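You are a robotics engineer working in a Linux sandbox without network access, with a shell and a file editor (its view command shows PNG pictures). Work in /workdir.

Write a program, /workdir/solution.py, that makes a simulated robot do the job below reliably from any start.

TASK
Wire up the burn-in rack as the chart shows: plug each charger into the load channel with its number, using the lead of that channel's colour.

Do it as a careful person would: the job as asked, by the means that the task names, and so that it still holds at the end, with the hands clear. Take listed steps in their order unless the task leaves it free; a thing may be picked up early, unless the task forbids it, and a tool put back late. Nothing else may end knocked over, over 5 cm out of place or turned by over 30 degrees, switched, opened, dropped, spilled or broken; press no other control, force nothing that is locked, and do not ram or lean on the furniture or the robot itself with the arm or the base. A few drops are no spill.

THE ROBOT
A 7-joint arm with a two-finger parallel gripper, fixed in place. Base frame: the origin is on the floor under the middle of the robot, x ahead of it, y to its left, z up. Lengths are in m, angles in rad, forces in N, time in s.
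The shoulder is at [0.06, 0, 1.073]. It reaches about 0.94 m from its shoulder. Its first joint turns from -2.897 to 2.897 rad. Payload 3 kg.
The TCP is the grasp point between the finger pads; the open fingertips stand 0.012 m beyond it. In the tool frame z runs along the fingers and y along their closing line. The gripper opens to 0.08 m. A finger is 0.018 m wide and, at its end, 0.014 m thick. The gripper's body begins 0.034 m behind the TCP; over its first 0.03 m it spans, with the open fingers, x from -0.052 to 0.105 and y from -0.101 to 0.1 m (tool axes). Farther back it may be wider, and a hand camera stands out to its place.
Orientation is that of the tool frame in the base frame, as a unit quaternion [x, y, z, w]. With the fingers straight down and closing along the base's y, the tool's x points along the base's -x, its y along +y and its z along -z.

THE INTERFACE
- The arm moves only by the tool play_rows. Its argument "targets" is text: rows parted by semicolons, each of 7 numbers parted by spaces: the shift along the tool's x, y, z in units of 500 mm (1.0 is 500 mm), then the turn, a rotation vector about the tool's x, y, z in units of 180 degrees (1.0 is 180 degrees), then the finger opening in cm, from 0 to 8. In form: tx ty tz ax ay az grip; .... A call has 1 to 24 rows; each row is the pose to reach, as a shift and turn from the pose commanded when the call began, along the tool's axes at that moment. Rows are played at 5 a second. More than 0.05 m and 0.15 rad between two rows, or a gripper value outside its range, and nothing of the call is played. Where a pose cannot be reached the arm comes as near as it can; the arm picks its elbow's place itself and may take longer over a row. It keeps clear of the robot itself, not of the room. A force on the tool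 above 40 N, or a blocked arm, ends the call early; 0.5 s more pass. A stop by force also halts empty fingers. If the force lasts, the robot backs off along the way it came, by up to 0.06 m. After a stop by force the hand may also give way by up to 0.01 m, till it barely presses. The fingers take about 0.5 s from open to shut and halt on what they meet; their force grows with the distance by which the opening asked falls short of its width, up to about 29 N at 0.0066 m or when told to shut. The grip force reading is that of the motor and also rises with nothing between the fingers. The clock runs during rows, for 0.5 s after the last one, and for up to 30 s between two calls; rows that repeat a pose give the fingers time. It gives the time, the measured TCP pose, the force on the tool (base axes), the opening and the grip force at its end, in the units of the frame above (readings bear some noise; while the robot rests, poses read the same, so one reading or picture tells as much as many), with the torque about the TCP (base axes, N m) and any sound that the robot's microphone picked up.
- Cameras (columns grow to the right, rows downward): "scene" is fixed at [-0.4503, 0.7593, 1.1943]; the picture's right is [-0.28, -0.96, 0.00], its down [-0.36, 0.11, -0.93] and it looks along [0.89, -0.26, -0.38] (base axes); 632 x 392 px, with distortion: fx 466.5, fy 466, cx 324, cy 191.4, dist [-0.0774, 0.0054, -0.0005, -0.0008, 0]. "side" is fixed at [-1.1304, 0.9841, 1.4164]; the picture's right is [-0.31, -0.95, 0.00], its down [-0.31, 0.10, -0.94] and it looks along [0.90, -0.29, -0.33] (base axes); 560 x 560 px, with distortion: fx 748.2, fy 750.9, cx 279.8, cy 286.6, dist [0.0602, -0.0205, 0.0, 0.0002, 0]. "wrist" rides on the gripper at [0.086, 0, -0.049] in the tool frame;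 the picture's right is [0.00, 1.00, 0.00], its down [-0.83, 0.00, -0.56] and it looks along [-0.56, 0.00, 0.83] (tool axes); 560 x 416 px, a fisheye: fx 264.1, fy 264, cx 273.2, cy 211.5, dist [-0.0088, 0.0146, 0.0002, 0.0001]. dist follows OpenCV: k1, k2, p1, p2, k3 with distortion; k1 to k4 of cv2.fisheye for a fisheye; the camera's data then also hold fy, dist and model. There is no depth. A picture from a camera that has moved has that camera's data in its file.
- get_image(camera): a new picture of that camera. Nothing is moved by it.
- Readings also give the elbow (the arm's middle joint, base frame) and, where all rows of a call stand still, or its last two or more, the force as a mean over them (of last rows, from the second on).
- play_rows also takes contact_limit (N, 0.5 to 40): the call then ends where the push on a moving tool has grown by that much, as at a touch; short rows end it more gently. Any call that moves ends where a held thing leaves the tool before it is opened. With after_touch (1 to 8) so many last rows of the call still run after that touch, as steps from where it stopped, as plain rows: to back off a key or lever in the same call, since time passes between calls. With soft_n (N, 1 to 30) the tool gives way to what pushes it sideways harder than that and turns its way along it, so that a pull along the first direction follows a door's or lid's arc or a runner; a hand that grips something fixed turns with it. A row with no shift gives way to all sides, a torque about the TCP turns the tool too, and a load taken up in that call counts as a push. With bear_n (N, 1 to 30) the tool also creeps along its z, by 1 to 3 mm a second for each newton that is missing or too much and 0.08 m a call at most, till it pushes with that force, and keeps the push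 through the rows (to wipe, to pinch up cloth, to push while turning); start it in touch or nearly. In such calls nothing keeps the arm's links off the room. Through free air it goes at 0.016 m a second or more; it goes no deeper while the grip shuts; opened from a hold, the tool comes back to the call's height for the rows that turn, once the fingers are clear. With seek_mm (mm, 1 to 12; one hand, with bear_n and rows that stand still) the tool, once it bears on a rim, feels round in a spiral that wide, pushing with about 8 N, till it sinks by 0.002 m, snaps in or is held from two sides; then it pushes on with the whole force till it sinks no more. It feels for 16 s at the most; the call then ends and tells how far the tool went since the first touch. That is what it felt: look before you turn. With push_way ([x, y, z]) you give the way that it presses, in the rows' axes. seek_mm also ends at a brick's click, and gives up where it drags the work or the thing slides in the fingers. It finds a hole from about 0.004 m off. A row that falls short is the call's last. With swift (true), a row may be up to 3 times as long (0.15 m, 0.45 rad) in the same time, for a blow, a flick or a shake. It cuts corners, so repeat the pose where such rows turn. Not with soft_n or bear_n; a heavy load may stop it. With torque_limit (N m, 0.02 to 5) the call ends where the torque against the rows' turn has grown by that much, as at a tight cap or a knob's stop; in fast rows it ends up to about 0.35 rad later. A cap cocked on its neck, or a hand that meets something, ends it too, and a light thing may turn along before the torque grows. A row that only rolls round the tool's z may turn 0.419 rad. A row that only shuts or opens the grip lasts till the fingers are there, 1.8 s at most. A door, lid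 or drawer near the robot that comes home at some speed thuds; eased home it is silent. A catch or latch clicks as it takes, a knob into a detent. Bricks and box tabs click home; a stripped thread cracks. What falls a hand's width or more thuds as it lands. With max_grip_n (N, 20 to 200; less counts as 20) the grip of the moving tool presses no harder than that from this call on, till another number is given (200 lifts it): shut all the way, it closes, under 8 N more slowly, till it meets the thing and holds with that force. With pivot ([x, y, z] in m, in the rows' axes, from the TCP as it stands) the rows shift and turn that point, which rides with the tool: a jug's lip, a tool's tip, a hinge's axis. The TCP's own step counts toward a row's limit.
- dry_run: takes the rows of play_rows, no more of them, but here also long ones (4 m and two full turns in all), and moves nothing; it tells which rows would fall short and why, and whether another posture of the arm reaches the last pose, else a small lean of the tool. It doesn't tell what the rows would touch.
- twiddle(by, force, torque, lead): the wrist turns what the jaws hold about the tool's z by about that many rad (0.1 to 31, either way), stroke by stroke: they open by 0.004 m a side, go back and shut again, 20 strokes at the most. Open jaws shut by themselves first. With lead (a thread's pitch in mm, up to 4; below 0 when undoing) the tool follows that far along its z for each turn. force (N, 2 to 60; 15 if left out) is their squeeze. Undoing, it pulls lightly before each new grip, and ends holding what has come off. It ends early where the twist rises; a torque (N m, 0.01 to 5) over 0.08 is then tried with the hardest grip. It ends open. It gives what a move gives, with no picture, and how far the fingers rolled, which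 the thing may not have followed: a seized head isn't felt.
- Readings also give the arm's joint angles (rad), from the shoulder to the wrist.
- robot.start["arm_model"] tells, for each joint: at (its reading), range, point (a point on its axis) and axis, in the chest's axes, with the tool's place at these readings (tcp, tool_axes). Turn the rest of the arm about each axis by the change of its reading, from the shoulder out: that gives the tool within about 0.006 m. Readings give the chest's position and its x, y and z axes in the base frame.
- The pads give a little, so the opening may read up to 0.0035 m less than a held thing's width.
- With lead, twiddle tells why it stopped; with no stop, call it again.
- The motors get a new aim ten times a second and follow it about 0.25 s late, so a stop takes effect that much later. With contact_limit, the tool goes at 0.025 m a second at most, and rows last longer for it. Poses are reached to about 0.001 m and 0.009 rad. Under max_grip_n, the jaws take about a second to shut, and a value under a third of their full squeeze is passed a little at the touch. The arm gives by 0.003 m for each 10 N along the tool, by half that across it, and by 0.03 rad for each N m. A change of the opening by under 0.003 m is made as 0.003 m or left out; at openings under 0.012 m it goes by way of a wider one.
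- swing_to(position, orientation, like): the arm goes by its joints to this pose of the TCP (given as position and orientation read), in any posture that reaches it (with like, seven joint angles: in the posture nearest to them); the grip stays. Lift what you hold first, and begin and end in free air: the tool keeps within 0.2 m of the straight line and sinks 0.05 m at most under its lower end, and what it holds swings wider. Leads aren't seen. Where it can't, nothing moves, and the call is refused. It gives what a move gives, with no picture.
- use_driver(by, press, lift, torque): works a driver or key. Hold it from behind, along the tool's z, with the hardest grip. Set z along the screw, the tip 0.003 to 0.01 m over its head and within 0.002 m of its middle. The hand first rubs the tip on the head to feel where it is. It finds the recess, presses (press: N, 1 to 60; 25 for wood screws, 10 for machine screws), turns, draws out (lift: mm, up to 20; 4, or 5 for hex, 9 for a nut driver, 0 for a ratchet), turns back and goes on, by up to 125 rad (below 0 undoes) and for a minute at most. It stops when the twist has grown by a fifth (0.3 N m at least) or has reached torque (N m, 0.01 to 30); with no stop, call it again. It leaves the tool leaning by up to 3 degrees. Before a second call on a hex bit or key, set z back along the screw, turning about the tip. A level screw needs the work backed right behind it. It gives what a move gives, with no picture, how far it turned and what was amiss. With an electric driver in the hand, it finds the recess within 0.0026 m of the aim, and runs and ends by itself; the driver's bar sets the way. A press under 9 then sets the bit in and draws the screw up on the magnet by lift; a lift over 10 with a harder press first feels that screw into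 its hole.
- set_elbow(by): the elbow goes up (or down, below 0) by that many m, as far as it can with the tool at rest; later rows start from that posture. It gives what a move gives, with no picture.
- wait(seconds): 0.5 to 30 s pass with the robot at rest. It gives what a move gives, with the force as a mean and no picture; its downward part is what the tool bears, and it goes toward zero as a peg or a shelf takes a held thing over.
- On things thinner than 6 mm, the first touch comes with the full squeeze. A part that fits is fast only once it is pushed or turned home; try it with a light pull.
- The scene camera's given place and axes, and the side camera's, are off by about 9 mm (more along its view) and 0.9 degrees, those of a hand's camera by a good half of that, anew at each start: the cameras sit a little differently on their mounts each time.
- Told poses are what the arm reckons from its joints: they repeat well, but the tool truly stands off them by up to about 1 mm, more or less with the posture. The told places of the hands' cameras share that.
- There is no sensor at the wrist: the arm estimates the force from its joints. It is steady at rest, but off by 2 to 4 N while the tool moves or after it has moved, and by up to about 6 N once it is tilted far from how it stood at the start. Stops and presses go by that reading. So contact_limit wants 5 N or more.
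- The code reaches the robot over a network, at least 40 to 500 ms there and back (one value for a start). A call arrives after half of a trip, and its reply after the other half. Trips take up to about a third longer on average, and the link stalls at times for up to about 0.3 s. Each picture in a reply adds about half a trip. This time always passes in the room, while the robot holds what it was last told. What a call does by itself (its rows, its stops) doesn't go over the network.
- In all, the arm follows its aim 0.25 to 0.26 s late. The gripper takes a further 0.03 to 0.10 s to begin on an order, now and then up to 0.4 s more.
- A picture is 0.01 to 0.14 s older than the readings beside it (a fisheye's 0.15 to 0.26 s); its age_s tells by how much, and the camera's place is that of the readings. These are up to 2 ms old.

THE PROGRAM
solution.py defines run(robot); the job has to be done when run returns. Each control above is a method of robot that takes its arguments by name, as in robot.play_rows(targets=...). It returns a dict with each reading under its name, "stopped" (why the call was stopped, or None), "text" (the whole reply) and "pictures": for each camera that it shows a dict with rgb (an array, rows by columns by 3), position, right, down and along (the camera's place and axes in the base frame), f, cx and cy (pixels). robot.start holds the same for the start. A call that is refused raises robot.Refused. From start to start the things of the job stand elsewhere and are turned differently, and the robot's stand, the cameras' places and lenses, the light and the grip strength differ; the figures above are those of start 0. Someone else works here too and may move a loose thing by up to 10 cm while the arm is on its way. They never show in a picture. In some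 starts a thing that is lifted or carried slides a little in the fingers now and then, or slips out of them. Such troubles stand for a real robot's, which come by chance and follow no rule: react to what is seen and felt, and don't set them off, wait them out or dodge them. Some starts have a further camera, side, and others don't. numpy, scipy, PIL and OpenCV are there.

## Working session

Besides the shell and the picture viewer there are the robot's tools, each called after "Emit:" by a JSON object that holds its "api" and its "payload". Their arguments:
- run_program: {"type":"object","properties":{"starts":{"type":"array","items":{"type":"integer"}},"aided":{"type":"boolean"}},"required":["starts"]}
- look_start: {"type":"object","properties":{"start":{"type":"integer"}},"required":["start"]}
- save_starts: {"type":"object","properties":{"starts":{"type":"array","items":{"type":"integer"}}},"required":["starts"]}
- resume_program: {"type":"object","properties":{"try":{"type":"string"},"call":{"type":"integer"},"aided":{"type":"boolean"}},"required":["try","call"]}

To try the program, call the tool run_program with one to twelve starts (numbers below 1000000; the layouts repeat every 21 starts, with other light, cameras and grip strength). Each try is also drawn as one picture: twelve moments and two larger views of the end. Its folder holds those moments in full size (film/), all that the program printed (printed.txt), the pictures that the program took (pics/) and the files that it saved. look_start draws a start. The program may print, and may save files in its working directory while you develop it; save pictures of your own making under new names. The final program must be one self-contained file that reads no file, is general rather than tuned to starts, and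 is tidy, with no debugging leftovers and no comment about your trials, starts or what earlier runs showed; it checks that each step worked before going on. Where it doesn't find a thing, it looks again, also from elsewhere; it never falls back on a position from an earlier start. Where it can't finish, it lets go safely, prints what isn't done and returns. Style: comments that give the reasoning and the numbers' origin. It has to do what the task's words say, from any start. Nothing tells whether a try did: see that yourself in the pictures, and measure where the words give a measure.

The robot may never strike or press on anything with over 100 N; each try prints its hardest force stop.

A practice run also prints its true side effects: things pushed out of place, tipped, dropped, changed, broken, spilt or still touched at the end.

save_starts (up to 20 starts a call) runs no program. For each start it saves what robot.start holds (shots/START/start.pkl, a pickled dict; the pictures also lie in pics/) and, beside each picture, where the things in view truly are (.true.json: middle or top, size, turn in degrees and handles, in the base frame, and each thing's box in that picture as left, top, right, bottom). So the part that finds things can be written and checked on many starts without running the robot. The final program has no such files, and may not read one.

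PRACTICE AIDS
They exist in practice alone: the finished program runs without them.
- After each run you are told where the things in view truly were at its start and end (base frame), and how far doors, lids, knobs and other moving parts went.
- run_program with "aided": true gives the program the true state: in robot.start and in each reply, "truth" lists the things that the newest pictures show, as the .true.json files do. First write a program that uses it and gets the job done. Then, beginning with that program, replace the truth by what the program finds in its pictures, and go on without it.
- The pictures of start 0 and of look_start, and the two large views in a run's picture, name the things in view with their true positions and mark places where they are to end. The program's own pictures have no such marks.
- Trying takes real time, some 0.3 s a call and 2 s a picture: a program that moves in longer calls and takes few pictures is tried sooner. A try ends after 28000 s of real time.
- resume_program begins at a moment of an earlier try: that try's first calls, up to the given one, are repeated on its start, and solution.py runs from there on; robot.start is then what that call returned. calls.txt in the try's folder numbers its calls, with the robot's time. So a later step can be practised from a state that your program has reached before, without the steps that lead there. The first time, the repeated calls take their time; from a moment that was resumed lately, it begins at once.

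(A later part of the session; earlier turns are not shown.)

Emit:
{"api": "run_program", "payload": {"starts": [85,86,87,94,95,96,98,99,100,101,103,104]}}

```text
start 85: the program ran to its end; ended at 906 s after 509 calls; force stops 0; side effects: none; picture: runs/032_start85/film.png
truly, at the start (base frame, m): red lead middle [0.575, 0.299, 0.742]; red flat plug middle [0.663, 0.33, 0.745], turned -83.0 degrees; red barrel plug middle [0.668, 0.29, 0.745], turned -83.0 degrees; yellow lead middle [0.655, 0.534, 0.742]; yellow flat plug middle [0.748, 0.548, 0.745], turned -94.0 degrees; yellow barrel plug middle [0.745, 0.508, 0.745], turned -94.0 degrees; green lead middle [0.569, 0.115, 0.744]; green flat plug middle [0.652, 0.156, 0.745], turned -76.0 degrees; green barrel plug middle [0.662, 0.122, 0.746], turned -74.0 degrees; blue lead middle [0.531, 0.438, 0.742]; blue flat plug middle [0.624, 0.445, 0.745], turned -98.0 degrees; blue barrel plug middle [0.618, 0.406, 0.745], turned -98.0 degrees; orange lead middle [0.59, -0.044, 0.742]; orange flat plug middle [0.677, -0.01, 0.745], turned -81.0 degrees; orange barrel plug middle [0.683, -0.05, 0.745], turned -81.0 degrees; white lead middle [0.592, 0.238, 0.742]
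truly, at the end (base frame, m): red lead middle [0.714, 0.421, 0.794]; red flat plug middle [0.819, 0.407, 0.852], turned -90.0 degrees; red barrel plug middle [0.713, 0.418, 0.773], turned -88.0 degrees; yellow lead middle [0.72, 0.368, 0.789]; yellow flat plug middle [0.819, 0.345, 0.852], turned -90.0 degrees; yellow barrel plug middle [0.714, 0.357, 0.771], turned -90.0 degrees; green lead middle [0.713, 0.296, 0.789]; green flat plug middle [0.819, 0.283, 0.852], turned -90.0 degrees; green barrel plug middle [0.714, 0.295, 0.772], turned -89.0 degrees; blue lead middle [0.715, 0.238, 0.792]; blue flat plug middle [0.819, 0.221, 0.852], turned -90.0 degrees; blue barrel plug middle [0.715, 0.232, 0.772], turned -89.0 degrees; orange lead middle [0.714, 0.173, 0.79]; orange flat plug middle [0.819, 0.159, 0.852], turned -90.0 degrees; orange barrel plug middle [0.715, 0.171, 0.772], turned -90.0 degrees; white lead middle [0.714, 0.109, 0.789]
sim 906 real 1367 cpu 57 move_aside move_aside swing [#407 shut_on: the fingers shut to 0.0000 m] swing [#426 shut_on: the fingers shut to 0.0000 m] lay_anew swing

start 86: the program ran to its end; ended at 66 s after 122 calls; force stops 0; side effects: none; picture: runs/032_start86/film.png
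truly, at the start (base frame, m): red lead middle [0.051, 0.589, 0.742]; red flat plug middle [0.106, 0.664, 0.745], turned -49.0 degrees; red barrel plug middle [0.133, 0.634, 0.745], turned -49.0 degrees; yellow lead middle [-0.1, 0.681, 0.742]; yellow flat plug middle [-0.043, 0.756, 0.745], turned -50.0 degrees; yellow barrel plug middle [-0.017, 0.725, 0.745], turned -50.0 degrees; green lead middle [0.143, 0.431, 0.742]; green flat plug middle [0.2, 0.503, 0.745], turned -49.0 degrees; green barrel plug middle [0.227, 0.476, 0.745], turned -53.0 degrees; blue lead middle [-0.032, 0.637, 0.742]; blue flat plug middle [0.025, 0.71, 0.745], turned -50.0 degrees; blue barrel plug middle [0.051, 0.68, 0.745], turned -50.0 degrees; orange lead middle [0.261, 0.294, 0.742]; orange flat plug middle [0.325, 0.363, 0.745], turned -56.0 degrees; orange barrel plug middle [0.348, 0.33, 0.745], turned -56.0 degrees; white lead middle [0.08, 0.474, 0.742]
truly, at the end (base frame, m): red lead middle [0.051, 0.589, 0.742]; red flat plug middle [0.106, 0.664, 0.745], turned -49.0 degrees; red barrel plug middle [0.133, 0.634, 0.745], turned -49.0 degrees; yellow lead middle [-0.1, 0.681, 0.742]; yellow flat plug middle [-0.043, 0.756, 0.745], turned -50.0 degrees; yellow barrel plug middle [-0.017, 0.725, 0.745], turned -50.0 degrees; green lead middle [0.143, 0.431, 0.742]; green flat plug middle [0.2, 0.503, 0.745], turned -49.0 degrees; green barrel plug middle [0.227, 0.476, 0.745], turned -53.0 degrees; blue lead middle [-0.032, 0.637, 0.742]; blue flat plug middle [0.025, 0.71, 0.745], turned -50.0 degrees; blue barrel plug middle [0.051, 0.68, 0.745], turned -50.0 degrees; orange lead middle [0.261, 0.294, 0.742]; orange flat plug middle [0.325, 0.363, 0.745], turned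 -56.0 degrees; orange barrel plug middle [0.348, 0.33, 0.745], turned -56.0 degrees; white lead middle [0.08, 0.474, 0.742]
  return _methods._mean(a, axis=axis, dtype=dtype,
  ret = ret.dtype.type(ret / rcount)
Nothing is wired: row 1 steps farther than a row can; nothing moved.
sim 66 real 153 cpu 7

start 87: the program ran to its end; ended at 1404 s after 657 calls; force stops 0; side effects: none; picture: runs/032_start87/film.png
truly, at the start (base frame, m): red lead middle [0.46, 0.274, 0.742]; red flat plug middle [0.551, 0.295, 0.745], turned -89.0 degrees; red barrel plug middle [0.552, 0.255, 0.745], turned -89.0 degrees; yellow lead middle [0.612, 0.515, 0.742]; yellow flat plug middle [0.705, 0.524, 0.745], turned -97.0 degrees; yellow barrel plug middle [0.701, 0.484, 0.745], turned -97.0 degrees; green lead middle [0.466, 0.069, 0.743]; green flat plug middle [0.561, 0.095, 0.745], turned -88.0 degrees; green barrel plug middle [0.553, 0.057, 0.746], turned -82.0 degrees; blue lead middle [0.458, 0.388, 0.742]; blue flat plug middle [0.551, 0.394, 0.745], turned -99.0 degrees; blue barrel plug middle [0.545, 0.354, 0.745], turned -99.0 degrees; orange lead middle [0.393, -0.094, 0.742]; orange flat plug middle [0.481, -0.062, 0.745], turned -83.0 degrees; orange barrel plug middle [0.487, -0.101, 0.745], turned -83.0 degrees; white lead middle [0.477, 0.188, 0.742]
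truly, at the end (base frame, m): red lead middle [0.624, 0.375, 0.786]; red flat plug middle [0.724, 0.377, 0.852], turned -90.0 degrees; red barrel plug middle [0.625, 0.357, 0.772], turned -90.0 degrees; yellow lead middle [0.623, 0.309, 0.785]; yellow flat plug middle [0.725, 0.315, 0.852], turned -90.0 degrees; yellow barrel plug middle [0.625, 0.295, 0.771], turned -90.0 degrees; green lead middle [0.621, 0.242, 0.784]; green flat plug middle [0.725, 0.253, 0.852], turned -90.0 degrees; green barrel plug middle [0.625, 0.233, 0.772], turned -90.0 degrees; blue lead middle [0.624, 0.189, 0.787]; blue flat plug middle [0.725, 0.191, 0.852], turned -90.0 degrees; blue barrel plug middle [0.625, 0.171, 0.772], turned -90.0 degrees; orange lead middle [0.623, 0.126, 0.787]; orange flat plug middle [0.725, 0.129, 0.852], turned -90.0 degrees; orange barrel plug middle [0.625, 0.109, 0.772], turned -90.0 degrees; white lead middle [0.626, 0.061, 0.789]
sim 1403 real 1784 cpu 65 swing move_aside move_aside swing swing drag drag drag drag [#312 take: its flat plug can't be gripped] lay_anew lay_anew swing drag swing [#533 shut_on: the fingers shut to 0.0000 m] lay_anew swing drag drag drag

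start 94: the program ran to its end; ended at 1210 s after 635 calls; force stops 1, the hardest at 40 N; side effects: none; picture: runs/032_start94/film.png
truly, at the start (base frame, m): red lead middle [0.184, 0.469, 0.742]; red flat plug middle [0.22, 0.555, 0.745], turned -35.0 degrees; red barrel plug middle [0.253, 0.532, 0.745], turned -35.0 degrees; yellow lead middle [0.052, 0.681, 0.742]; yellow flat plug middle [0.086, 0.768, 0.745], turned -34.0 degrees; yellow barrel plug middle [0.119, 0.746, 0.745], turned -34.0 degrees; green lead middle [0.326, 0.341, 0.742]; green flat plug middle [0.342, 0.433, 0.745], turned -26.0 degrees; green barrel plug middle [0.38, 0.419, 0.745], turned -23.0 degrees; blue lead middle [0.11, 0.601, 0.742]; blue flat plug middle [0.16, 0.68, 0.745], turned -44.0 degrees; blue barrel plug middle [0.189, 0.652, 0.745], turned -44.0 degrees; orange lead middle [0.39, 0.209, 0.742]; orange flat plug middle [0.458, 0.274, 0.745], turned -59.0 degrees; orange barrel plug middle [0.479, 0.24, 0.746], turned -59.0 degrees; white lead middle [0.28, 0.434, 0.742]
truly, at the end (base frame, m): red lead middle [0.231, 0.654, 0.788]; red flat plug middle [0.306, 0.72, 0.852], turned -45.0 degrees; red barrel plug middle [0.225, 0.659, 0.772], turned -44.0 degrees; yellow lead middle [0.268, 0.615, 0.791]; yellow flat plug middle [0.35, 0.676, 0.852], turned -45.0 degrees; yellow barrel plug middle [0.269, 0.615, 0.772], turned -43.0 degrees; green lead middle [0.309, 0.582, 0.788]; green flat plug middle [0.393, 0.633, 0.852], turned -45.0 degrees; green barrel plug middle [0.313, 0.572, 0.772], turned -45.0 degrees; blue lead middle [0.354, 0.529, 0.789]; blue flat plug middle [0.437, 0.589, 0.852], turned -45.0 degrees; blue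 barrel plug middle [0.357, 0.528, 0.772], turned -45.0 degrees; orange lead middle [0.405, 0.477, 0.784]; orange flat plug middle [0.481, 0.545, 0.852], turned -45.0 degrees; orange barrel plug middle [0.398, 0.483, 0.773], turned -126.0 degrees; white lead middle [0.447, 0.436, 0.784]
sim 1210 real 1762 cpu 71 move_aside move_aside move_aside unplug unplug swing move_aside move_aside swing [#487 take: its barrel plug can't be gripped] [#499 take: its barrel plug can't be gripped] unplug [#526 take: its barrel plug can't be gripped] drag

start 95: the program ran to its end; ended at 1074 s after 527 calls; force stops 0; side effects: none; picture: runs/032_start95/film.png
truly, at the start (base frame, m): red lead middle [0.19, 0.517, 0.742]; red flat plug middle [0.244, 0.593, 0.745], turned -47.0 degrees; red barrel plug middle [0.271, 0.564, 0.745], turned -47.0 degrees; yellow lead middle [0.074, 0.704, 0.742]; yellow flat plug middle [0.138, 0.772, 0.745], turned -56.0 degrees; yellow barrel plug middle [0.161, 0.739, 0.745], turned -56.0 degrees; green lead middle [0.346, 0.399, 0.742]; green flat plug middle [0.397, 0.478, 0.745], turned -46.0 degrees; green barrel plug middle [0.425, 0.449, 0.745], turned -46.0 degrees; blue lead middle [0.145, 0.587, 0.742]; blue flat plug middle [0.187, 0.67, 0.745], turned -39.0 degrees; blue barrel plug middle [0.218, 0.645, 0.745], turned -39.0 degrees; orange lead middle [0.484, 0.271, 0.744]; orange flat plug middle [0.519, 0.359, 0.745], turned -34.0 degrees; orange barrel plug middle [0.553, 0.335, 0.746], turned -35.0 degrees; white lead middle [0.275, 0.439, 0.742]
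truly, at the end (base frame, m): red lead middle [0.239, 0.701, 0.792]; red flat plug middle [0.326, 0.761, 0.852], turned -45.0 degrees; red barrel plug middle [0.239, 0.701, 0.772], turned -44.0 degrees; yellow lead middle [0.283, 0.656, 0.79]; yellow flat plug middle [0.37, 0.717, 0.852], turned -45.0 degrees; yellow barrel plug middle [0.283, 0.658, 0.772], turned -44.0 degrees; green lead middle [0.327, 0.613, 0.79]; green flat plug middle [0.414, 0.674, 0.852], turned -45.0 degrees; green barrel plug middle [0.327, 0.614, 0.772], turned -44.0 degrees; blue lead middle [0.372, 0.57, 0.791]; blue flat plug middle [0.458, 0.63, 0.852], turned -45.0 degrees; blue barrel plug middle [0.372, 0.571, 0.772], turned -44.0 degrees; orange lead middle [0.421, 0.523, 0.787]; orange flat plug middle [0.502, 0.586, 0.852], turned -45.0 degrees; orange barrel plug middle [0.416, 0.527, 0.772], turned -44.0 degrees; white lead middle [0.461, 0.481, 0.788]
sim 1074 real 1536 cpu 68 move_aside move_aside move_aside [#231 choose: there is no room to grip its lead] [#245 choose: there is no room to grip its lead] lay_anew swing

start 96: the program ran to its end; ended at 4213 s after 2348 calls; force stops 0; side effects: none; picture: runs/032_start96/film.png
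truly, at the start (base frame, m): red lead middle [0.176, 0.523, 0.742]; red flat plug middle [0.203, 0.612, 0.745], turned -29.0 degrees; red barrel plug middle [0.238, 0.593, 0.745], turned -29.0 degrees; yellow lead middle [0.018, 0.636, 0.742]; yellow flat plug middle [0.043, 0.726, 0.745], turned -28.0 degrees; yellow barrel plug middle [0.078, 0.708, 0.745], turned -28.0 degrees; green lead middle [0.283, 0.422, 0.742]; green flat plug middle [0.333, 0.502, 0.745], turned -45.0 degrees; green barrel plug middle [0.362, 0.474, 0.745], turned -45.0 degrees; blue lead middle [0.115, 0.563, 0.742]; blue flat plug middle [0.129, 0.655, 0.745], turned -20.0 degrees; blue barrel plug middle [0.166, 0.641, 0.745], turned -20.0 degrees; orange lead middle [0.356, 0.254, 0.742]; orange flat plug middle [0.432, 0.31, 0.745], turned -66.0 degrees; orange barrel plug middle [0.448, 0.273, 0.745], turned -66.0 degrees; white lead middle [0.236, 0.464, 0.742]
truly, at the end (base frame, m): red lead middle [0.168, 0.706, 0.79]; red flat plug middle [0.256, 0.761, 0.852], turned -45.0 degrees; red barrel plug middle [0.165, 0.709, 0.772], turned -44.0 degrees; yellow lead middle [0.214, 0.659, 0.788]; yellow flat plug middle [0.3, 0.717, 0.852], turned -45.0 degrees; yellow barrel plug middle [0.209, 0.666, 0.772], turned -45.0 degrees; green lead middle [0.266, 0.6, 0.784]; green flat plug middle [0.343, 0.674, 0.852], turned -45.0 degrees; green barrel plug middle [0.253, 0.622, 0.772], turned -30.0 degrees; blue lead middle [0.303, 0.574, 0.787]; blue flat plug middle [0.387, 0.63, 0.852], turned -45.0 degrees; blue barrel plug middle [0.297, 0.579, 0.772], turned -44.0 degrees; orange lead middle [0.347, 0.527, 0.788]; orange flat plug middle [0.431, 0.586, 0.852], turned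 -45.0 degrees; orange barrel plug middle [0.341, 0.535, 0.772], turned -44.0 degrees; white lead middle [0.389, 0.485, 0.788]
barrel plug isn't in sight] unplug [#746 look_for: its barrel plug isn't in sight] swing unplug [#785 look_for: its barrel plug isn't in sight] unplug [#822 look_for: its barrel plug isn't in sight] unplug [#859 look_for: its barrel plug isn't in sight] swing press unplug [#907 look_for: its barrel plug isn't in sight] press unplug [#952 look_for: its barrel plug isn't in sight] swing press press unplug [#1009 look_for: its barrel plug isn't in sight] unplug [#1046 look_for: its barrel plug isn't in sight] press unplug [#1091 look_for: its barrel plug isn't in sight] swing unplug [#1130 look_for: its barrel plug isn't in sight] unplug [#1167 look_for: its barrel plug isn't in sight] unplug [#1204 look_for: its barrel plug isn't in sight] swing unplug [#1243 look_for: its barrel plug isn't in sight] unplug [#1281 look_for: its barrel plug isn't in sight] unplug [#1318 look_for: its barrel plug isn't in sight] swing unplug [#1357 look_for: its barrel plug isn't in sight] unplug [#1394 look_for: its barrel plug isn't in sight] unplug [#1431 look_for: its barrel plug isn't in sight] swing unplug [#1470 look_for: its barrel plug isn't in sight] unplug [#1507 look_for: its barrel plug isn't in sight] swing press unplug [#1554 look_for: its barrel plug isn't in sight] unplug [#1591 look_for: its barrel plug isn't in sight] unplug [#1628 look_for: its barrel plug isn't in sight] swing unplug [#1667 look_for: its barrel plug isn't in sight] unplug [#1704 look_for: its barrel plug isn't in sight] unplug [#1741 look_for: its barrel plug isn't in sight] swing unplug [#1780 look_for: its barrel plug isn't in sight] unplug [#1817 look_for: its barrel plug isn't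 in sight] swing unplug [#1856 look_for: its barrel plug isn't in sight] unplug [#1893 look_for: its barrel plug isn't in sight] unplug [#1930 look_for: its barrel plug isn't in sight] swing unplug [#1969 look_for: its barrel plug isn't in sight] unplug [#2006 look_for: its barrel plug isn't in sight] unplug [#2043 look_for: its barrel plug isn't in sight] swing unplug [#2082 look_for: its barrel plug isn't in sight] unplug [#2119 look_for: its barrel plug isn't in sight] unplug [#2156 look_for: its barrel plug isn't in sight] swing unplug [#2195 look_for: its barrel plug isn't in sight] unplug [#2232 look_for: its barrel plug isn't in sight] unplug [#2269 look_for: its barrel plug isn't in sight] swing unplug [#2308 look_for: its barrel plug isn't in sight] unplug [#2345 look_for: its barrel plug isn't in sight]

start 98: the program ran to its end; ended at 1493 s after 822 calls; force stops 1, the hardest at 40 N; side effects: none; picture: runs/032_start98/film.png
truly, at the start (base frame, m): red lead middle [0.097, 0.378, 0.742]; red flat plug middle [0.133, 0.464, 0.745], turned -36.0 degrees; red barrel plug middle [0.167, 0.441, 0.745], turned -35.0 degrees; yellow lead middle [-0.109, 0.693, 0.742]; yellow flat plug middle [-0.041, 0.757, 0.745], turned -60.0 degrees; yellow barrel plug middle [-0.02, 0.722, 0.745], turned -60.0 degrees; green lead middle [0.209, 0.413, 0.742]; green flat plug middle [0.245, 0.499, 0.745], turned -35.0 degrees; green barrel plug middle [0.278, 0.476, 0.745], turned -35.0 degrees; blue lead middle [-0.025, 0.567, 0.742]; blue flat plug middle [0.021, 0.648, 0.745], turned -42.0 degrees; blue barrel plug middle [0.051, 0.621, 0.745], turned -42.0 degrees; orange lead middle [0.321, 0.204, 0.742]; orange flat plug middle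 [0.336, 0.296, 0.745], turned -22.0 degrees; orange barrel plug middle [0.374, 0.281, 0.745], turned -22.0 degrees; white lead middle [0.122, 0.459, 0.742]
truly, at the end (base frame, m): red lead middle [0.115, 0.697, 0.783]; red flat plug middle [0.185, 0.761, 0.852], turned -45.0 degrees; red barrel plug middle [0.119, 0.695, 0.772], turned 127.0 degrees; yellow lead middle [0.161, 0.653, 0.788]; yellow flat plug middle [0.229, 0.717, 0.852], turned -45.0 degrees; yellow barrel plug middle [0.163, 0.651, 0.772], turned -46.0 degrees; green lead middle [0.189, 0.634, 0.789]; green flat plug middle [0.272, 0.674, 0.852], turned -45.0 degrees; green barrel plug middle [0.207, 0.607, 0.772], turned -45.0 degrees; blue lead middle [0.239, 0.571, 0.788]; blue flat plug middle [0.316, 0.63, 0.852], turned -45.0 degrees; blue barrel plug middle [0.25, 0.564, 0.772], turned -46.0 degrees; orange lead middle [0.316, 0.495, 0.806]; orange flat plug middle [0.36, 0.586, 0.852], turned 135.0 degrees; orange barrel plug middle [0.294, 0.52, 0.772], turned 135.0 degrees; white lead middle [0.334, 0.474, 0.782]
sim 1493 real 2329 cpu 65 swing swing [#249 shut_on: the fingers shut to 0.0101 m] swing unplug press press [#402 take: its flat plug can't be gripped] [#423 shut_on: the fingers shut to 0.0088 m] lay_anew unplug unplug press press [#565 shut_on: the fingers shut to 0.0000 m] press unplug unplug press press unplug lay_anew press press press press

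start 99: the program ran to its end; ended at 1147 s after 507 calls; force stops 0; side effects: none; picture: runs/032_start99/film.png
truly, at the start (base frame, m): red lead middle [0.06, 0.581, 0.742]; red flat plug middle [0.141, 0.628, 0.745], turned -72.0 degrees; red barrel plug middle [0.153, 0.59, 0.745], turned -72.0 degrees; yellow lead middle [-0.11, 0.703, 0.742]; yellow flat plug middle [-0.038, 0.764, 0.745], turned -63.0 degrees; yellow barrel plug middle [-0.019, 0.728, 0.745], turned -63.0 degrees; green lead middle [0.176, 0.426, 0.742]; green flat plug middle [0.25, 0.484, 0.745], turned -65.0 degrees; green barrel plug middle [0.268, 0.448, 0.745], turned -64.0 degrees; blue lead middle [-0.057, 0.584, 0.743]; blue flat plug middle [0.027, 0.624, 0.745], turned -77.0 degrees; blue barrel plug middle [0.036, 0.585, 0.746], turned -77.0 degrees; orange lead middle [0.292, 0.259, 0.742]; orange flat plug middle [0.361, 0.323, 0.745], turned -60.0 degrees; orange barrel plug middle [0.381, 0.289, 0.745], turned -60.0 degrees; white lead middle [0.117, 0.429, 0.744]
truly, at the end (base frame, m): red lead middle [0.128, 0.69, 0.786]; red flat plug middle [0.185, 0.761, 0.852], turned -45.0 degrees; red barrel plug middle [0.119, 0.694, 0.772], turned -138.0 degrees; yellow lead middle [0.147, 0.676, 0.788]; yellow flat plug middle [0.229, 0.717, 0.852], turned -45.0 degrees; yellow barrel plug middle [0.163, 0.651, 0.771], turned -45.0 degrees; green lead middle [0.195, 0.614, 0.788]; green flat plug middle [0.273, 0.674, 0.852], turned -45.0 degrees; green barrel plug middle [0.207, 0.607, 0.772], turned -45.0 degrees; blue lead middle [0.251, 0.561, 0.782]; blue flat plug middle [0.316, 0.63, 0.852], turned -45.0 degrees; blue barrel plug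 middle [0.25, 0.563, 0.771], turned 7.0 degrees; orange lead middle [0.289, 0.52, 0.783]; orange flat plug middle [0.36, 0.586, 0.852], turned -45.0 degrees; orange barrel plug middle [0.294, 0.519, 0.771], turned -45.0 degrees; white lead middle [0.329, 0.478, 0.785]
sim 1147 real 1615 cpu 50 swing [#81 plug_barrel: its barrel plug didn't go in] move_aside drag swing drag

start 100: the program ran to its end; ended at 1005 s after 560 calls; force stops 1, the hardest at 40 N; side effects: none; picture: runs/032_start100/film.png
truly, at the start (base frame, m): red lead middle [0.182, 0.52, 0.742]; red flat plug middle [0.192, 0.614, 0.745], turned -18.0 degrees; red barrel plug middle [0.23, 0.599, 0.745], turned -18.0 degrees; yellow lead middle [0.043, 0.771, 0.742]; yellow flat plug middle [0.122, 0.822, 0.745], turned -70.0 degrees; yellow barrel plug middle [0.136, 0.784, 0.745], turned -70.0 degrees; green lead middle [0.289, 0.426, 0.742]; green flat plug middle [0.347, 0.499, 0.745], turned -51.0 degrees; green barrel plug middle [0.372, 0.469, 0.745], turned -51.0 degrees; blue lead middle [0.04, 0.595, 0.742]; blue flat plug middle [0.104, 0.664, 0.745], turned -55.0 degrees; blue barrel plug middle [0.127, 0.631, 0.745], turned -55.0 degrees; orange lead middle [0.313, 0.247, 0.742]; orange flat plug middle [0.377, 0.316, 0.746], turned -56.0 degrees; orange barrel plug middle [0.4, 0.281, 0.746], turned -55.0 degrees; white lead middle [0.184, 0.459, 0.744]
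truly, at the end (base frame, m): red lead middle [0.188, 0.695, 0.782]; red flat plug middle [0.256, 0.761, 0.852], turned -45.0 degrees; red barrel plug middle [0.19, 0.695, 0.772], turned 6.0 degrees; yellow lead middle [0.224, 0.655, 0.786]; yellow flat plug middle [0.3, 0.717, 0.852], turned -46.0 degrees; yellow barrel plug middle [0.234, 0.651, 0.772], turned -45.0 degrees; green lead middle [0.27, 0.608, 0.784]; green flat plug middle [0.344, 0.673, 0.852], turned -45.0 degrees; green barrel plug middle [0.277, 0.607, 0.771], turned -45.0 degrees; blue lead middle [0.324, 0.555, 0.782]; blue flat plug middle [0.387, 0.63, 0.852], turned -45.0 degrees; blue barrel plug middle [0.321, 0.563, 0.772], turned -8.0 degrees; orange lead middle [0.354, 0.527, 0.786]; orange flat plug middle [0.431, 0.586, 0.852], turned -45.0 degrees; orange barrel plug middle [0.365, 0.519, 0.772], turned -45.0 degrees; white lead middle [0.402, 0.476, 0.785]
sim 1005 real 1572 cpu 63 move_aside [#243 choose: there is no room to grip its lead] swing [#259 choose: there is no room to grip its lead] lay_anew unplug [#389 shut_on: the fingers shut to 0.0137 m] swing drag press press

start 101: the program ran to its end; ended at 1396 s after 664 calls; force stops 0; side effects: none; picture: runs/032_start101/film.png
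truly, at the start (base frame, m): red lead middle [0.227, 0.48, 0.743]; red flat plug middle [0.223, 0.573, 0.745], turned -8.0 degrees; red barrel plug middle [0.261, 0.566, 0.746], turned -12.0 degrees; yellow lead middle [0.145, 0.705, 0.742]; yellow flat plug middle [0.137, 0.798, 0.745], turned -7.0 degrees; yellow barrel plug middle [0.176, 0.793, 0.745], turned -7.0 degrees; green lead middle [0.328, 0.407, 0.742]; green flat plug middle [0.371, 0.491, 0.745], turned -40.0 degrees; green barrel plug middle [0.402, 0.465, 0.745], turned -40.0 degrees; blue lead middle [0.125, 0.632, 0.743]; blue flat plug middle [0.193, 0.695, 0.745], turned -60.0 degrees; blue barrel plug middle [0.214, 0.661, 0.745], turned -60.0 degrees; orange lead middle [0.492, 0.269, 0.744]; orange flat plug middle [0.513, 0.361, 0.745], turned -27.0 degrees; orange barrel plug middle [0.548, 0.344, 0.746], turned -23.0 degrees; white lead middle [0.275, 0.494, 0.743]
truly, at the end (base frame, m): red lead middle [0.257, 0.682, 0.787]; red flat plug middle [0.327, 0.761, 0.852], turned -45.0 degrees; red barrel plug middle [0.266, 0.675, 0.772], turned -44.0 degrees; yellow lead middle [0.299, 0.642, 0.788]; yellow flat plug middle [0.37, 0.717, 0.852], turned -45.0 degrees; yellow barrel plug middle [0.31, 0.633, 0.772], turned -44.0 degrees; green lead middle [0.344, 0.598, 0.787]; green flat plug middle [0.414, 0.673, 0.852], turned -45.0 degrees; green barrel plug middle [0.355, 0.589, 0.772], turned -44.0 degrees; blue lead middle [0.386, 0.559, 0.788]; blue flat plug middle [0.458, 0.63, 0.852], turned -45.0 degrees; blue barrel plug middle [0.4, 0.546, 0.772], turned -44.0 degrees; orange lead middle [0.434, 0.508, 0.785]; orange flat plug middle [0.502, 0.586, 0.852], turned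 -45.0 degrees; orange barrel plug middle [0.444, 0.503, 0.772], turned -44.0 degrees; white lead middle [0.483, 0.462, 0.783]
sim 1396 real 1838 cpu 88 move_aside [#145 choose: there is no room to grip its lead] [#157 choose: there is no room to grip its lead] lay_anew move_aside drag [#333 take: its flat plug can't be gripped] [#359 take: its flat plug can't be gripped] lay_anew swing [#489 choose: there is no room to grip its lead] [#501 choose: there is no room to grip its lead] lay_anew lay_anew swing swing

start 103: the program ran to its end; ended at 903 s after 443 calls; force stops 0; side effects: none; picture: runs/032_start103/film.png
truly, at the start (base frame, m): red lead middle [0.395, 0.355, 0.744]; red flat plug middle [0.484, 0.383, 0.745], turned -84.0 degrees; red barrel plug middle [0.488, 0.343, 0.746], turned -85.0 degrees; yellow lead middle [0.391, 0.499, 0.743]; yellow flat plug middle [0.456, 0.566, 0.745], turned -57.0 degrees; yellow barrel plug middle [0.478, 0.533, 0.746], turned -56.0 degrees; green lead middle [0.437, 0.234, 0.742]; green flat plug middle [0.53, 0.225, 0.745], turned -108.0 degrees; green barrel plug middle [0.517, 0.187, 0.745], turned -108.0 degrees; blue lead middle [0.418, 0.472, 0.744]; blue flat plug middle [0.511, 0.463, 0.745], turned -108.0 degrees; blue barrel plug middle [0.499, 0.425, 0.745], turned -107.0 degrees; orange lead middle [0.384, -0.026, 0.742]; orange flat plug middle [0.468, 0.015, 0.745], turned -77.0 degrees; orange barrel plug middle [0.478, -0.024, 0.745], turned -77.0 degrees; white lead middle [0.419, 0.313, 0.742]
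truly, at the end (base frame, m): red lead middle [0.575, 0.469, 0.79]; red flat plug middle [0.669, 0.457, 0.854], turned -90.0 degrees; red barrel plug middle [0.575, 0.457, 0.771], turned -90.0 degrees; yellow lead middle [0.574, 0.37, 0.789]; yellow flat plug middle [0.669, 0.396, 0.852], turned 87.0 degrees; yellow barrel plug middle [0.575, 0.395, 0.771], turned -1.0 degrees; green lead middle [0.573, 0.338, 0.783]; green flat plug middle [0.669, 0.333, 0.852], turned -90.0 degrees; green barrel plug middle [0.575, 0.333, 0.772], turned -90.0 degrees; blue lead middle [0.572, 0.286, 0.788]; blue flat plug middle [0.669, 0.271, 0.852], turned -90.0 degrees; blue barrel plug middle [0.575, 0.271, 0.771], turned -90.0 degrees; orange lead middle [0.572, 0.214, 0.784]; orange flat plug middle [0.669, 0.209, 0.852], turned -90.0 degrees; orange barrel plug middle [0.575, 0.209, 0.772], turned -90.0 degrees; white lead middle [0.574, 0.147, 0.783]
sim 903 real 1372 cpu 46 move_aside swing

start 104: the program ran to its end; ended at 1142 s after 577 calls; force stops 0; side effects: none; picture: runs/032_start104/film.png
truly, at the start (base frame, m): red lead middle [0.606, -0.107, 0.742]; red flat plug middle [0.696, -0.133, 0.745], turned -119.0 degrees; red barrel plug middle [0.677, -0.168, 0.745], turned -119.0 degrees; yellow lead middle [0.832, -0.041, 0.742]; yellow flat plug middle [0.925, -0.034, 0.745], turned -98.0 degrees; yellow barrel plug middle [0.92, -0.073, 0.745], turned -98.0 degrees; green lead middle [0.521, -0.239, 0.742]; green flat plug middle [0.6, -0.29, 0.745], turned -135.0 degrees; green barrel plug middle [0.572, -0.318, 0.745], turned -135.0 degrees; blue lead middle [0.677, -0.055, 0.742]; blue flat plug middle [0.767, -0.078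, 0.745], turned -117.0 degrees; blue barrel plug middle [0.749, -0.114, 0.745], turned -117.0 degrees; orange lead middle [0.365, -0.325, 0.742]; orange flat plug middle [0.419, -0.402, 0.745], turned -157.0 degrees; orange barrel plug middle [0.382, -0.417, 0.745], turned -157.0 degrees; white lead middle [0.577, -0.202, 0.742]
truly, at the end (base frame, m): red lead middle [0.806, -0.145, 0.786]; red flat plug middle [0.867, -0.22, 0.852], turned -135.0 degrees; red barrel plug middle [0.801, -0.154, 0.772], turned -135.0 degrees; yellow lead middle [0.762, -0.193, 0.788]; yellow flat plug middle [0.823, -0.264, 0.852], turned -135.0 degrees; yellow barrel plug middle [0.757, -0.198, 0.772], turned -134.0 degrees; green lead middle [0.737, -0.226, 0.789]; green flat plug middle [0.78, -0.308, 0.852], turned -135.0 degrees; green barrel plug middle [0.713, -0.242, 0.772], turned -134.0 degrees; blue lead middle [0.676, -0.275, 0.786]; blue flat plug middle [0.736, -0.352, 0.852], turned -135.0 degrees; blue barrel plug middle [0.669, -0.286, 0.772], turned -134.0 degrees; orange lead middle [0.629, -0.321, 0.786]; orange flat plug middle [0.692, -0.396, 0.852], turned -135.0 degrees; orange barrel plug middle [0.625, -0.33, 0.772], turned -135.0 degrees; white lead middle [0.581, -0.366, 0.783]
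sim 1142 real 1749 cpu 65 swing [#36 plug_flat: the hand was stopped, or lost what it held] swing move_aside move_aside swing [#333 choose: there is no room to grip its lead] swing [#352 lay_out: the hand was stopped, or lost what it held] drag [#519 plug_barrel: its barrel plug didn't go in] swing unplug rehang
```

```bash
cd /workdir && d=runs/032_start86; sed -e 's/ Q \[[^]]*\]//' $d/log.txt | cut -c1-170 | head -70; ls $d/pics | head
```

```text
 #1 t2 10 at [-68.8, -335.3, 336.2] miss 199.4 h-0.48 t-0.00 q7 0.83 F [-2.1, -1.2, 0.7] w 0.0799  out of reach, approached as far as the arm can: row 3 (row 3: the arm w
 look w000 [-0.0689, -0.3349, 0.3363] t 2.5
 #3 t5 11 at [-159.2, -215.1, 254.2] miss 159.5 h-0.26 t0.05 q7 0.38 F [-2.3, 0.6, -0.2] w 0.0799  out of reach, approached as far as the arm can: row 5 (row 5: the arm w
 look w001 [-0.1597, -0.215, 0.2545] t 4.8
 #5 t6 9 at [-159.5, -213.8, 254.7] miss 257.9 h-0.26 t0.05 q7 0.38 F [-2.3, 0.1, 0.1] w 0.0799  out of reach, approached as far as the arm can: row 1 (row 1: the arm wou
 look w002 [-0.1597, -0.2136, 0.2544] t 5.7
 #7 t7 12 at [-159.5, -213.8, 254.7] miss 202.3 h-0.26 t0.05 q7 0.38 F [-2.1, 0.1, 0.2] w 0.0799  out of reach, approached as far as the arm can: row 1 (row 1: the arm wo
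 look w003 [-0.1597, -0.2136, 0.2544] t 6.6
 #9 t8 8 at [-159.5, -213.8, 254.7] miss 215.2 h-0.26 t0.05 q7 0.38 F [-2.2, 0.2, 0.2] w 0.0799  out of reach, approached as far as the arm can: row 1 (row 1: the arm wou
 look w004 [-0.1597, -0.2136, 0.2544] t 7.5
 #11 t8 10 at [-159.5, -213.8, 254.7] miss 282.2 h-0.26 t0.05 q7 0.38 F [-2.1, 0.4, 0.1] w 0.0799  out of reach, approached as far as the arm can: row 1 (row 1: the arm w
 look w005 [-0.1597, -0.2136, 0.2544] t 8.5
 #13 t9 10 at [-159.5, -213.8, 254.7] miss 303.3 h-0.26 t0.05 q7 0.38 F [-2.2, 0.4, 0.1] w 0.0799  out of reach, approached as far as the arm can: row 1 (row 1: the arm w
 look w006 [-0.1597, -0.2136, 0.2544] t 9.4
 #15 t10 12 at [-159.5, -213.8, 254.7] miss 386.6 h-0.26 t0.05 q7 0.38 F [-2.1, 0.1, 0.0] w 0.0799  out of reach, approached as far as the arm can: row 1 (row 1: the arm 
 look w007 [-0.1597, -0.2136, 0.2544] t 10.3
 #17 t11 12 at [-151.0, -210.7, 252.3] miss 381.4 h-0.25 t0.05 q7 0.35 F [-2.5, 0.7, 1.8] w 0.0799  out of reach, approached as far as the arm can: row 1 (row 1: the arm 
 look w008 [-0.1512, -0.2104, 0.2523] t 11.2
 edges 9 0 0 bank [0.0, 0.0, 0.0, 0.0]
 #19 t13 5 at [-151.0, -210.8, 252.3] miss 172.7 h-0.25 t0.05 q7 0.35 F [-2.6, 0.8, 1.9] w 0.0799  out of reach, approached as far as the arm can: row 1 (row 1: the arm w
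 #20 t14 7 at [-142.2, -229.2, 252.4] miss 172.7 h-0.22 t0.05 q7 0.35 F [-2.4, 0.6, 2.0] w 0.0799  out of reach, approached as far as the arm can: row 1 (row 1: the arm w
 look w009 [-0.1425, -0.2289, 0.2524] t 13.5
 #22 t15 7 at [-147.5, -214.3, 252.3] miss 161.3 h-0.25 t0.05 q7 0.35 F [-2.5, 0.7, 1.8] w 0.0799  out of reach, approached as far as the arm can: row 1 (row 1: the arm w
 look w010 [-0.1477, -0.214, 0.2524] t 14.6
 #24 t16 9 at [-147.5, -214.3, 252.3] miss 256.3 h-0.25 t0.05 q7 0.35 F [-2.5, 0.7, 1.9] w 0.0799  out of reach, approached as far as the arm can: row 1 (row 1: the arm w
 look w011 [-0.1477, -0.214, 0.2524] t 15.5
 #26 t16 12 at [-147.5, -214.3, 252.3] miss 197.1 h-0.25 t0.05 q7 0.35 F [-2.6, 0.8, 1.8] w 0.0799  out of reach, approached as far as the arm can: row 1 (row 1: the arm 
 look w012 [-0.1477, -0.214, 0.2524] t 16.4
 #28 t17 8 at [-147.5, -214.3, 252.4] miss 206.3 h-0.25 t0.05 q7 0.35 F [-2.6, 0.8, 1.9] w 0.0799  out of reach, approached as far as the arm can: row 1 (row 1: the arm w
 look w013 [-0.1477, -0.214, 0.2524] t 17.3
 #30 t18 9 at [-147.5, -214.3, 252.4] miss 274.4 h-0.25 t0.05 q7 0.35 F [-2.5, 0.6, 2.1] w 0.0799  out of reach, approached as far as the arm can: row 1 (row 1: the arm w
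 look w014 [-0.1477, -0.214, 0.2524] t 18.3
 #32 t19 10 at [-147.5, -214.3, 252.4] miss 293.4 h-0.25 t0.05 q7 0.35 F [-2.6, 0.8, 1.8] w 0.0799  out of reach, approached as far as the arm can: row 1 (row 1: the arm 
 look w015 [-0.1477, -0.214, 0.2524] t 19.2
 #34 t20 12 at [-147.5, -214.3, 252.4] miss 377.4 h-0.25 t0.05 q7 0.35 F [-2.4, 0.7, 2.1] w 0.0799  out of reach, approached as far as the arm can: row 1 (row 1: the arm 
 look w016 [-0.1478, -0.2139, 0.2524] t 20.1
 #36 t21 12 at [-145.9, -214.0, 252.4] miss 378.0 h-0.25 t0.05 q7 0.35 F [-2.5, 1.0, 1.1] w 0.0799  out of reach, approached as far as the arm can: row 1 (row 1: the arm 
 look w017 [-0.1467, -0.2136, 0.2525] t 21.0
 edges 9 0 0 bank [0.0, 0.0, 0.0, 0.0]
 #38 t22 5 at [-146.2, -213.7, 252.3] miss 169.6 h-0.25 t0.05 q7 0.35 F [-2.5, 0.9, 1.2] w 0.0799  out of reach, approached as far as the arm can: row 1 (row 1: the arm w
 #39 t23 7 at [-139.1, -206.6, 252.3] miss 160.9 h-0.25 t0.05 q7 0.35 F [-2.4, 1.0, 1.3] w 0.0799  out of reach, approached as far as the arm can: row 1 (row 1: the arm w
 look w018 [-0.1396, -0.2064, 0.2524] t 23.3
 #41 t24 7 at [-146.2, -213.7, 252.3] miss 161.2 h-0.25 t0.05 q7 0.35 F [-2.3, 0.9, 1.2] w 0.0799  out of reach, approached as far as the arm can: row 1 (row 1: the arm w
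 look w019 [-0.1467, -0.2135, 0.2524] t 24.3
 #43 t25 9 at [-146.2, -213.7, 252.3] miss 255.6 h-0.25 t0.05 q7 0.35 F [-2.5, 1.1, 1.2] w 0.0799  out of reach, approached as far as the arm can: row 1 (row 1: the arm w
 look w020 [-0.1467, -0.2135, 0.2524] t 25.3
 #45 t26 12 at [-146.2, -213.7, 252.3] miss 196.1 h-0.25 t0.05 q7 0.35 F [-2.5, 0.9, 1.2] w 0.0799  out of reach, approached as far as the arm can: row 1 (row 1: the arm 
 look w021 [-0.1467, -0.2135, 0.2524] t 26.2
 #47 t27 8 at [-146.2, -213.7, 252.3] miss 204.9 h-0.25 t0.05 q7 0.35 F [-2.5, 1.0, 1.1] w 0.0799  out of reach, approached as far as the arm can: row 1 (row 1: the arm w
 look w022 [-0.1467, -0.2134, 0.2524] t 27.1
 #49 t28 9 at [-146.2, -213.7, 252.3] miss 273.3 h-0.25 t0.05 q7 0.35 F [-2.5, 1.1, 1.2] w 0.0799  out of reach, approached as far as the arm can: row 1 (row 1: the arm w
 look w023 [-0.1467, -0.2134, 0.2524] t 28.1
 #51 t29 10 at [-146.2, -213.7, 252.3] miss 292.0 h-0.25 t0.05 q7 0.35 F [-2.5, 0.9, 1.2] w 0.0799  out of reach, approached as far as the arm can: row 1 (row 1: the arm 
 look w024 [-0.1467, -0.2134, 0.2524] t 29.0
 #53 t30 12 at [-146.2, -213.7, 252.3] miss 376.0 h-0.25 t0.05 q7 0.35 F [-2.5, 0.9, 1.1] w 0.0799  out of reach, approached as far as the arm can: row 1 (row 1: the arm 
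 look w025 [-0.1467, -0.2134, 0.2524] t 29.9
 #55 t31 12 at [-146.2, -213.7, 252.3] miss 378.1 h-0.25 t0.05 q7 0.35 F [-2.5, 1.0, 1.1] w 0.0799  out of reach, approached as far as the arm can: row 1 (row 1: the arm 
 look w026 [-0.1467, -0.2134, 0.2524] t 30.8
 edges 9 0 0 bank [0.0, 0.0, 0.0, 0.0]
 #57 t32 5 at [-146.2, -213.7, 252.3] miss 169.6 h-0.25 t0.05 q7 0.35 F [-2.5, 1.0, 1.1] w 0.0799  out of reach, approached as far as the arm can: row 1 (row 1: the arm w
 #58 t33 13 at [-317.8, 387.7, 274.8] miss 343.1 h-0.23 t0.10 q7 0.20 F [-1.3, 1.4, 1.0] w 0.0799  out of reach, approached as far as the arm can: row 2 (row 2: the arm w
 look w027 [-0.3181, 0.3877, 0.2749] t 33.2
 #60 t34 5 at [-67.6, -198.8, 279.3] miss 88.8 h-0.18 t0.08 q7 0.13 F [-1.8, 0.4, 0.9] w 0.0799  out of reach, approached as far as the arm can: row 1 (row 1: the arm wou
 look w028 [-0.0678, -0.1984, 0.2794] t 34.3
 #62 t35 8 at [-58.6, -197.7, 279.2] miss 209.0 h-0.15 t0.08 q7 0.13 F [-2.1, 0.3, 1.0] w 0.0799  out of reach, approached as far as the arm can: row 1 (row 1: the arm wo
 look w029 [-0.0587, -0.1974, 0.2795] t 35.3
 #64 t36 9 at [-58.6, -197.7, 279.2] miss 263.0 h-0.15 t0.08 q7 0.13 F [-2.1, 0.3, 1.0] w 0.0799  out of reach, approached as far as the arm can: row 1 (row 1: the arm wo
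 look w030 [-0.0587, -0.1974, 0.2795] t 36.2
 #66 t37 11 at [-58.6, -197.7, 279.2] miss 190.0 h-0.15 t0.08 q7 0.13 F [-2.0, 0.2, 0.9] w 0.0799  out of reach, approached as far as the arm can: row 1 (row 1: the arm w
 look w031 [-0.0587, -0.1974, 0.2795] t 37.1
000_scene.json
000_scene.png
000_side.json
000_side.png
000_wrist.json
000_wrist.png
002_wrist.json
002_wrist.png
004_wrist.json
004_wrist.png
```

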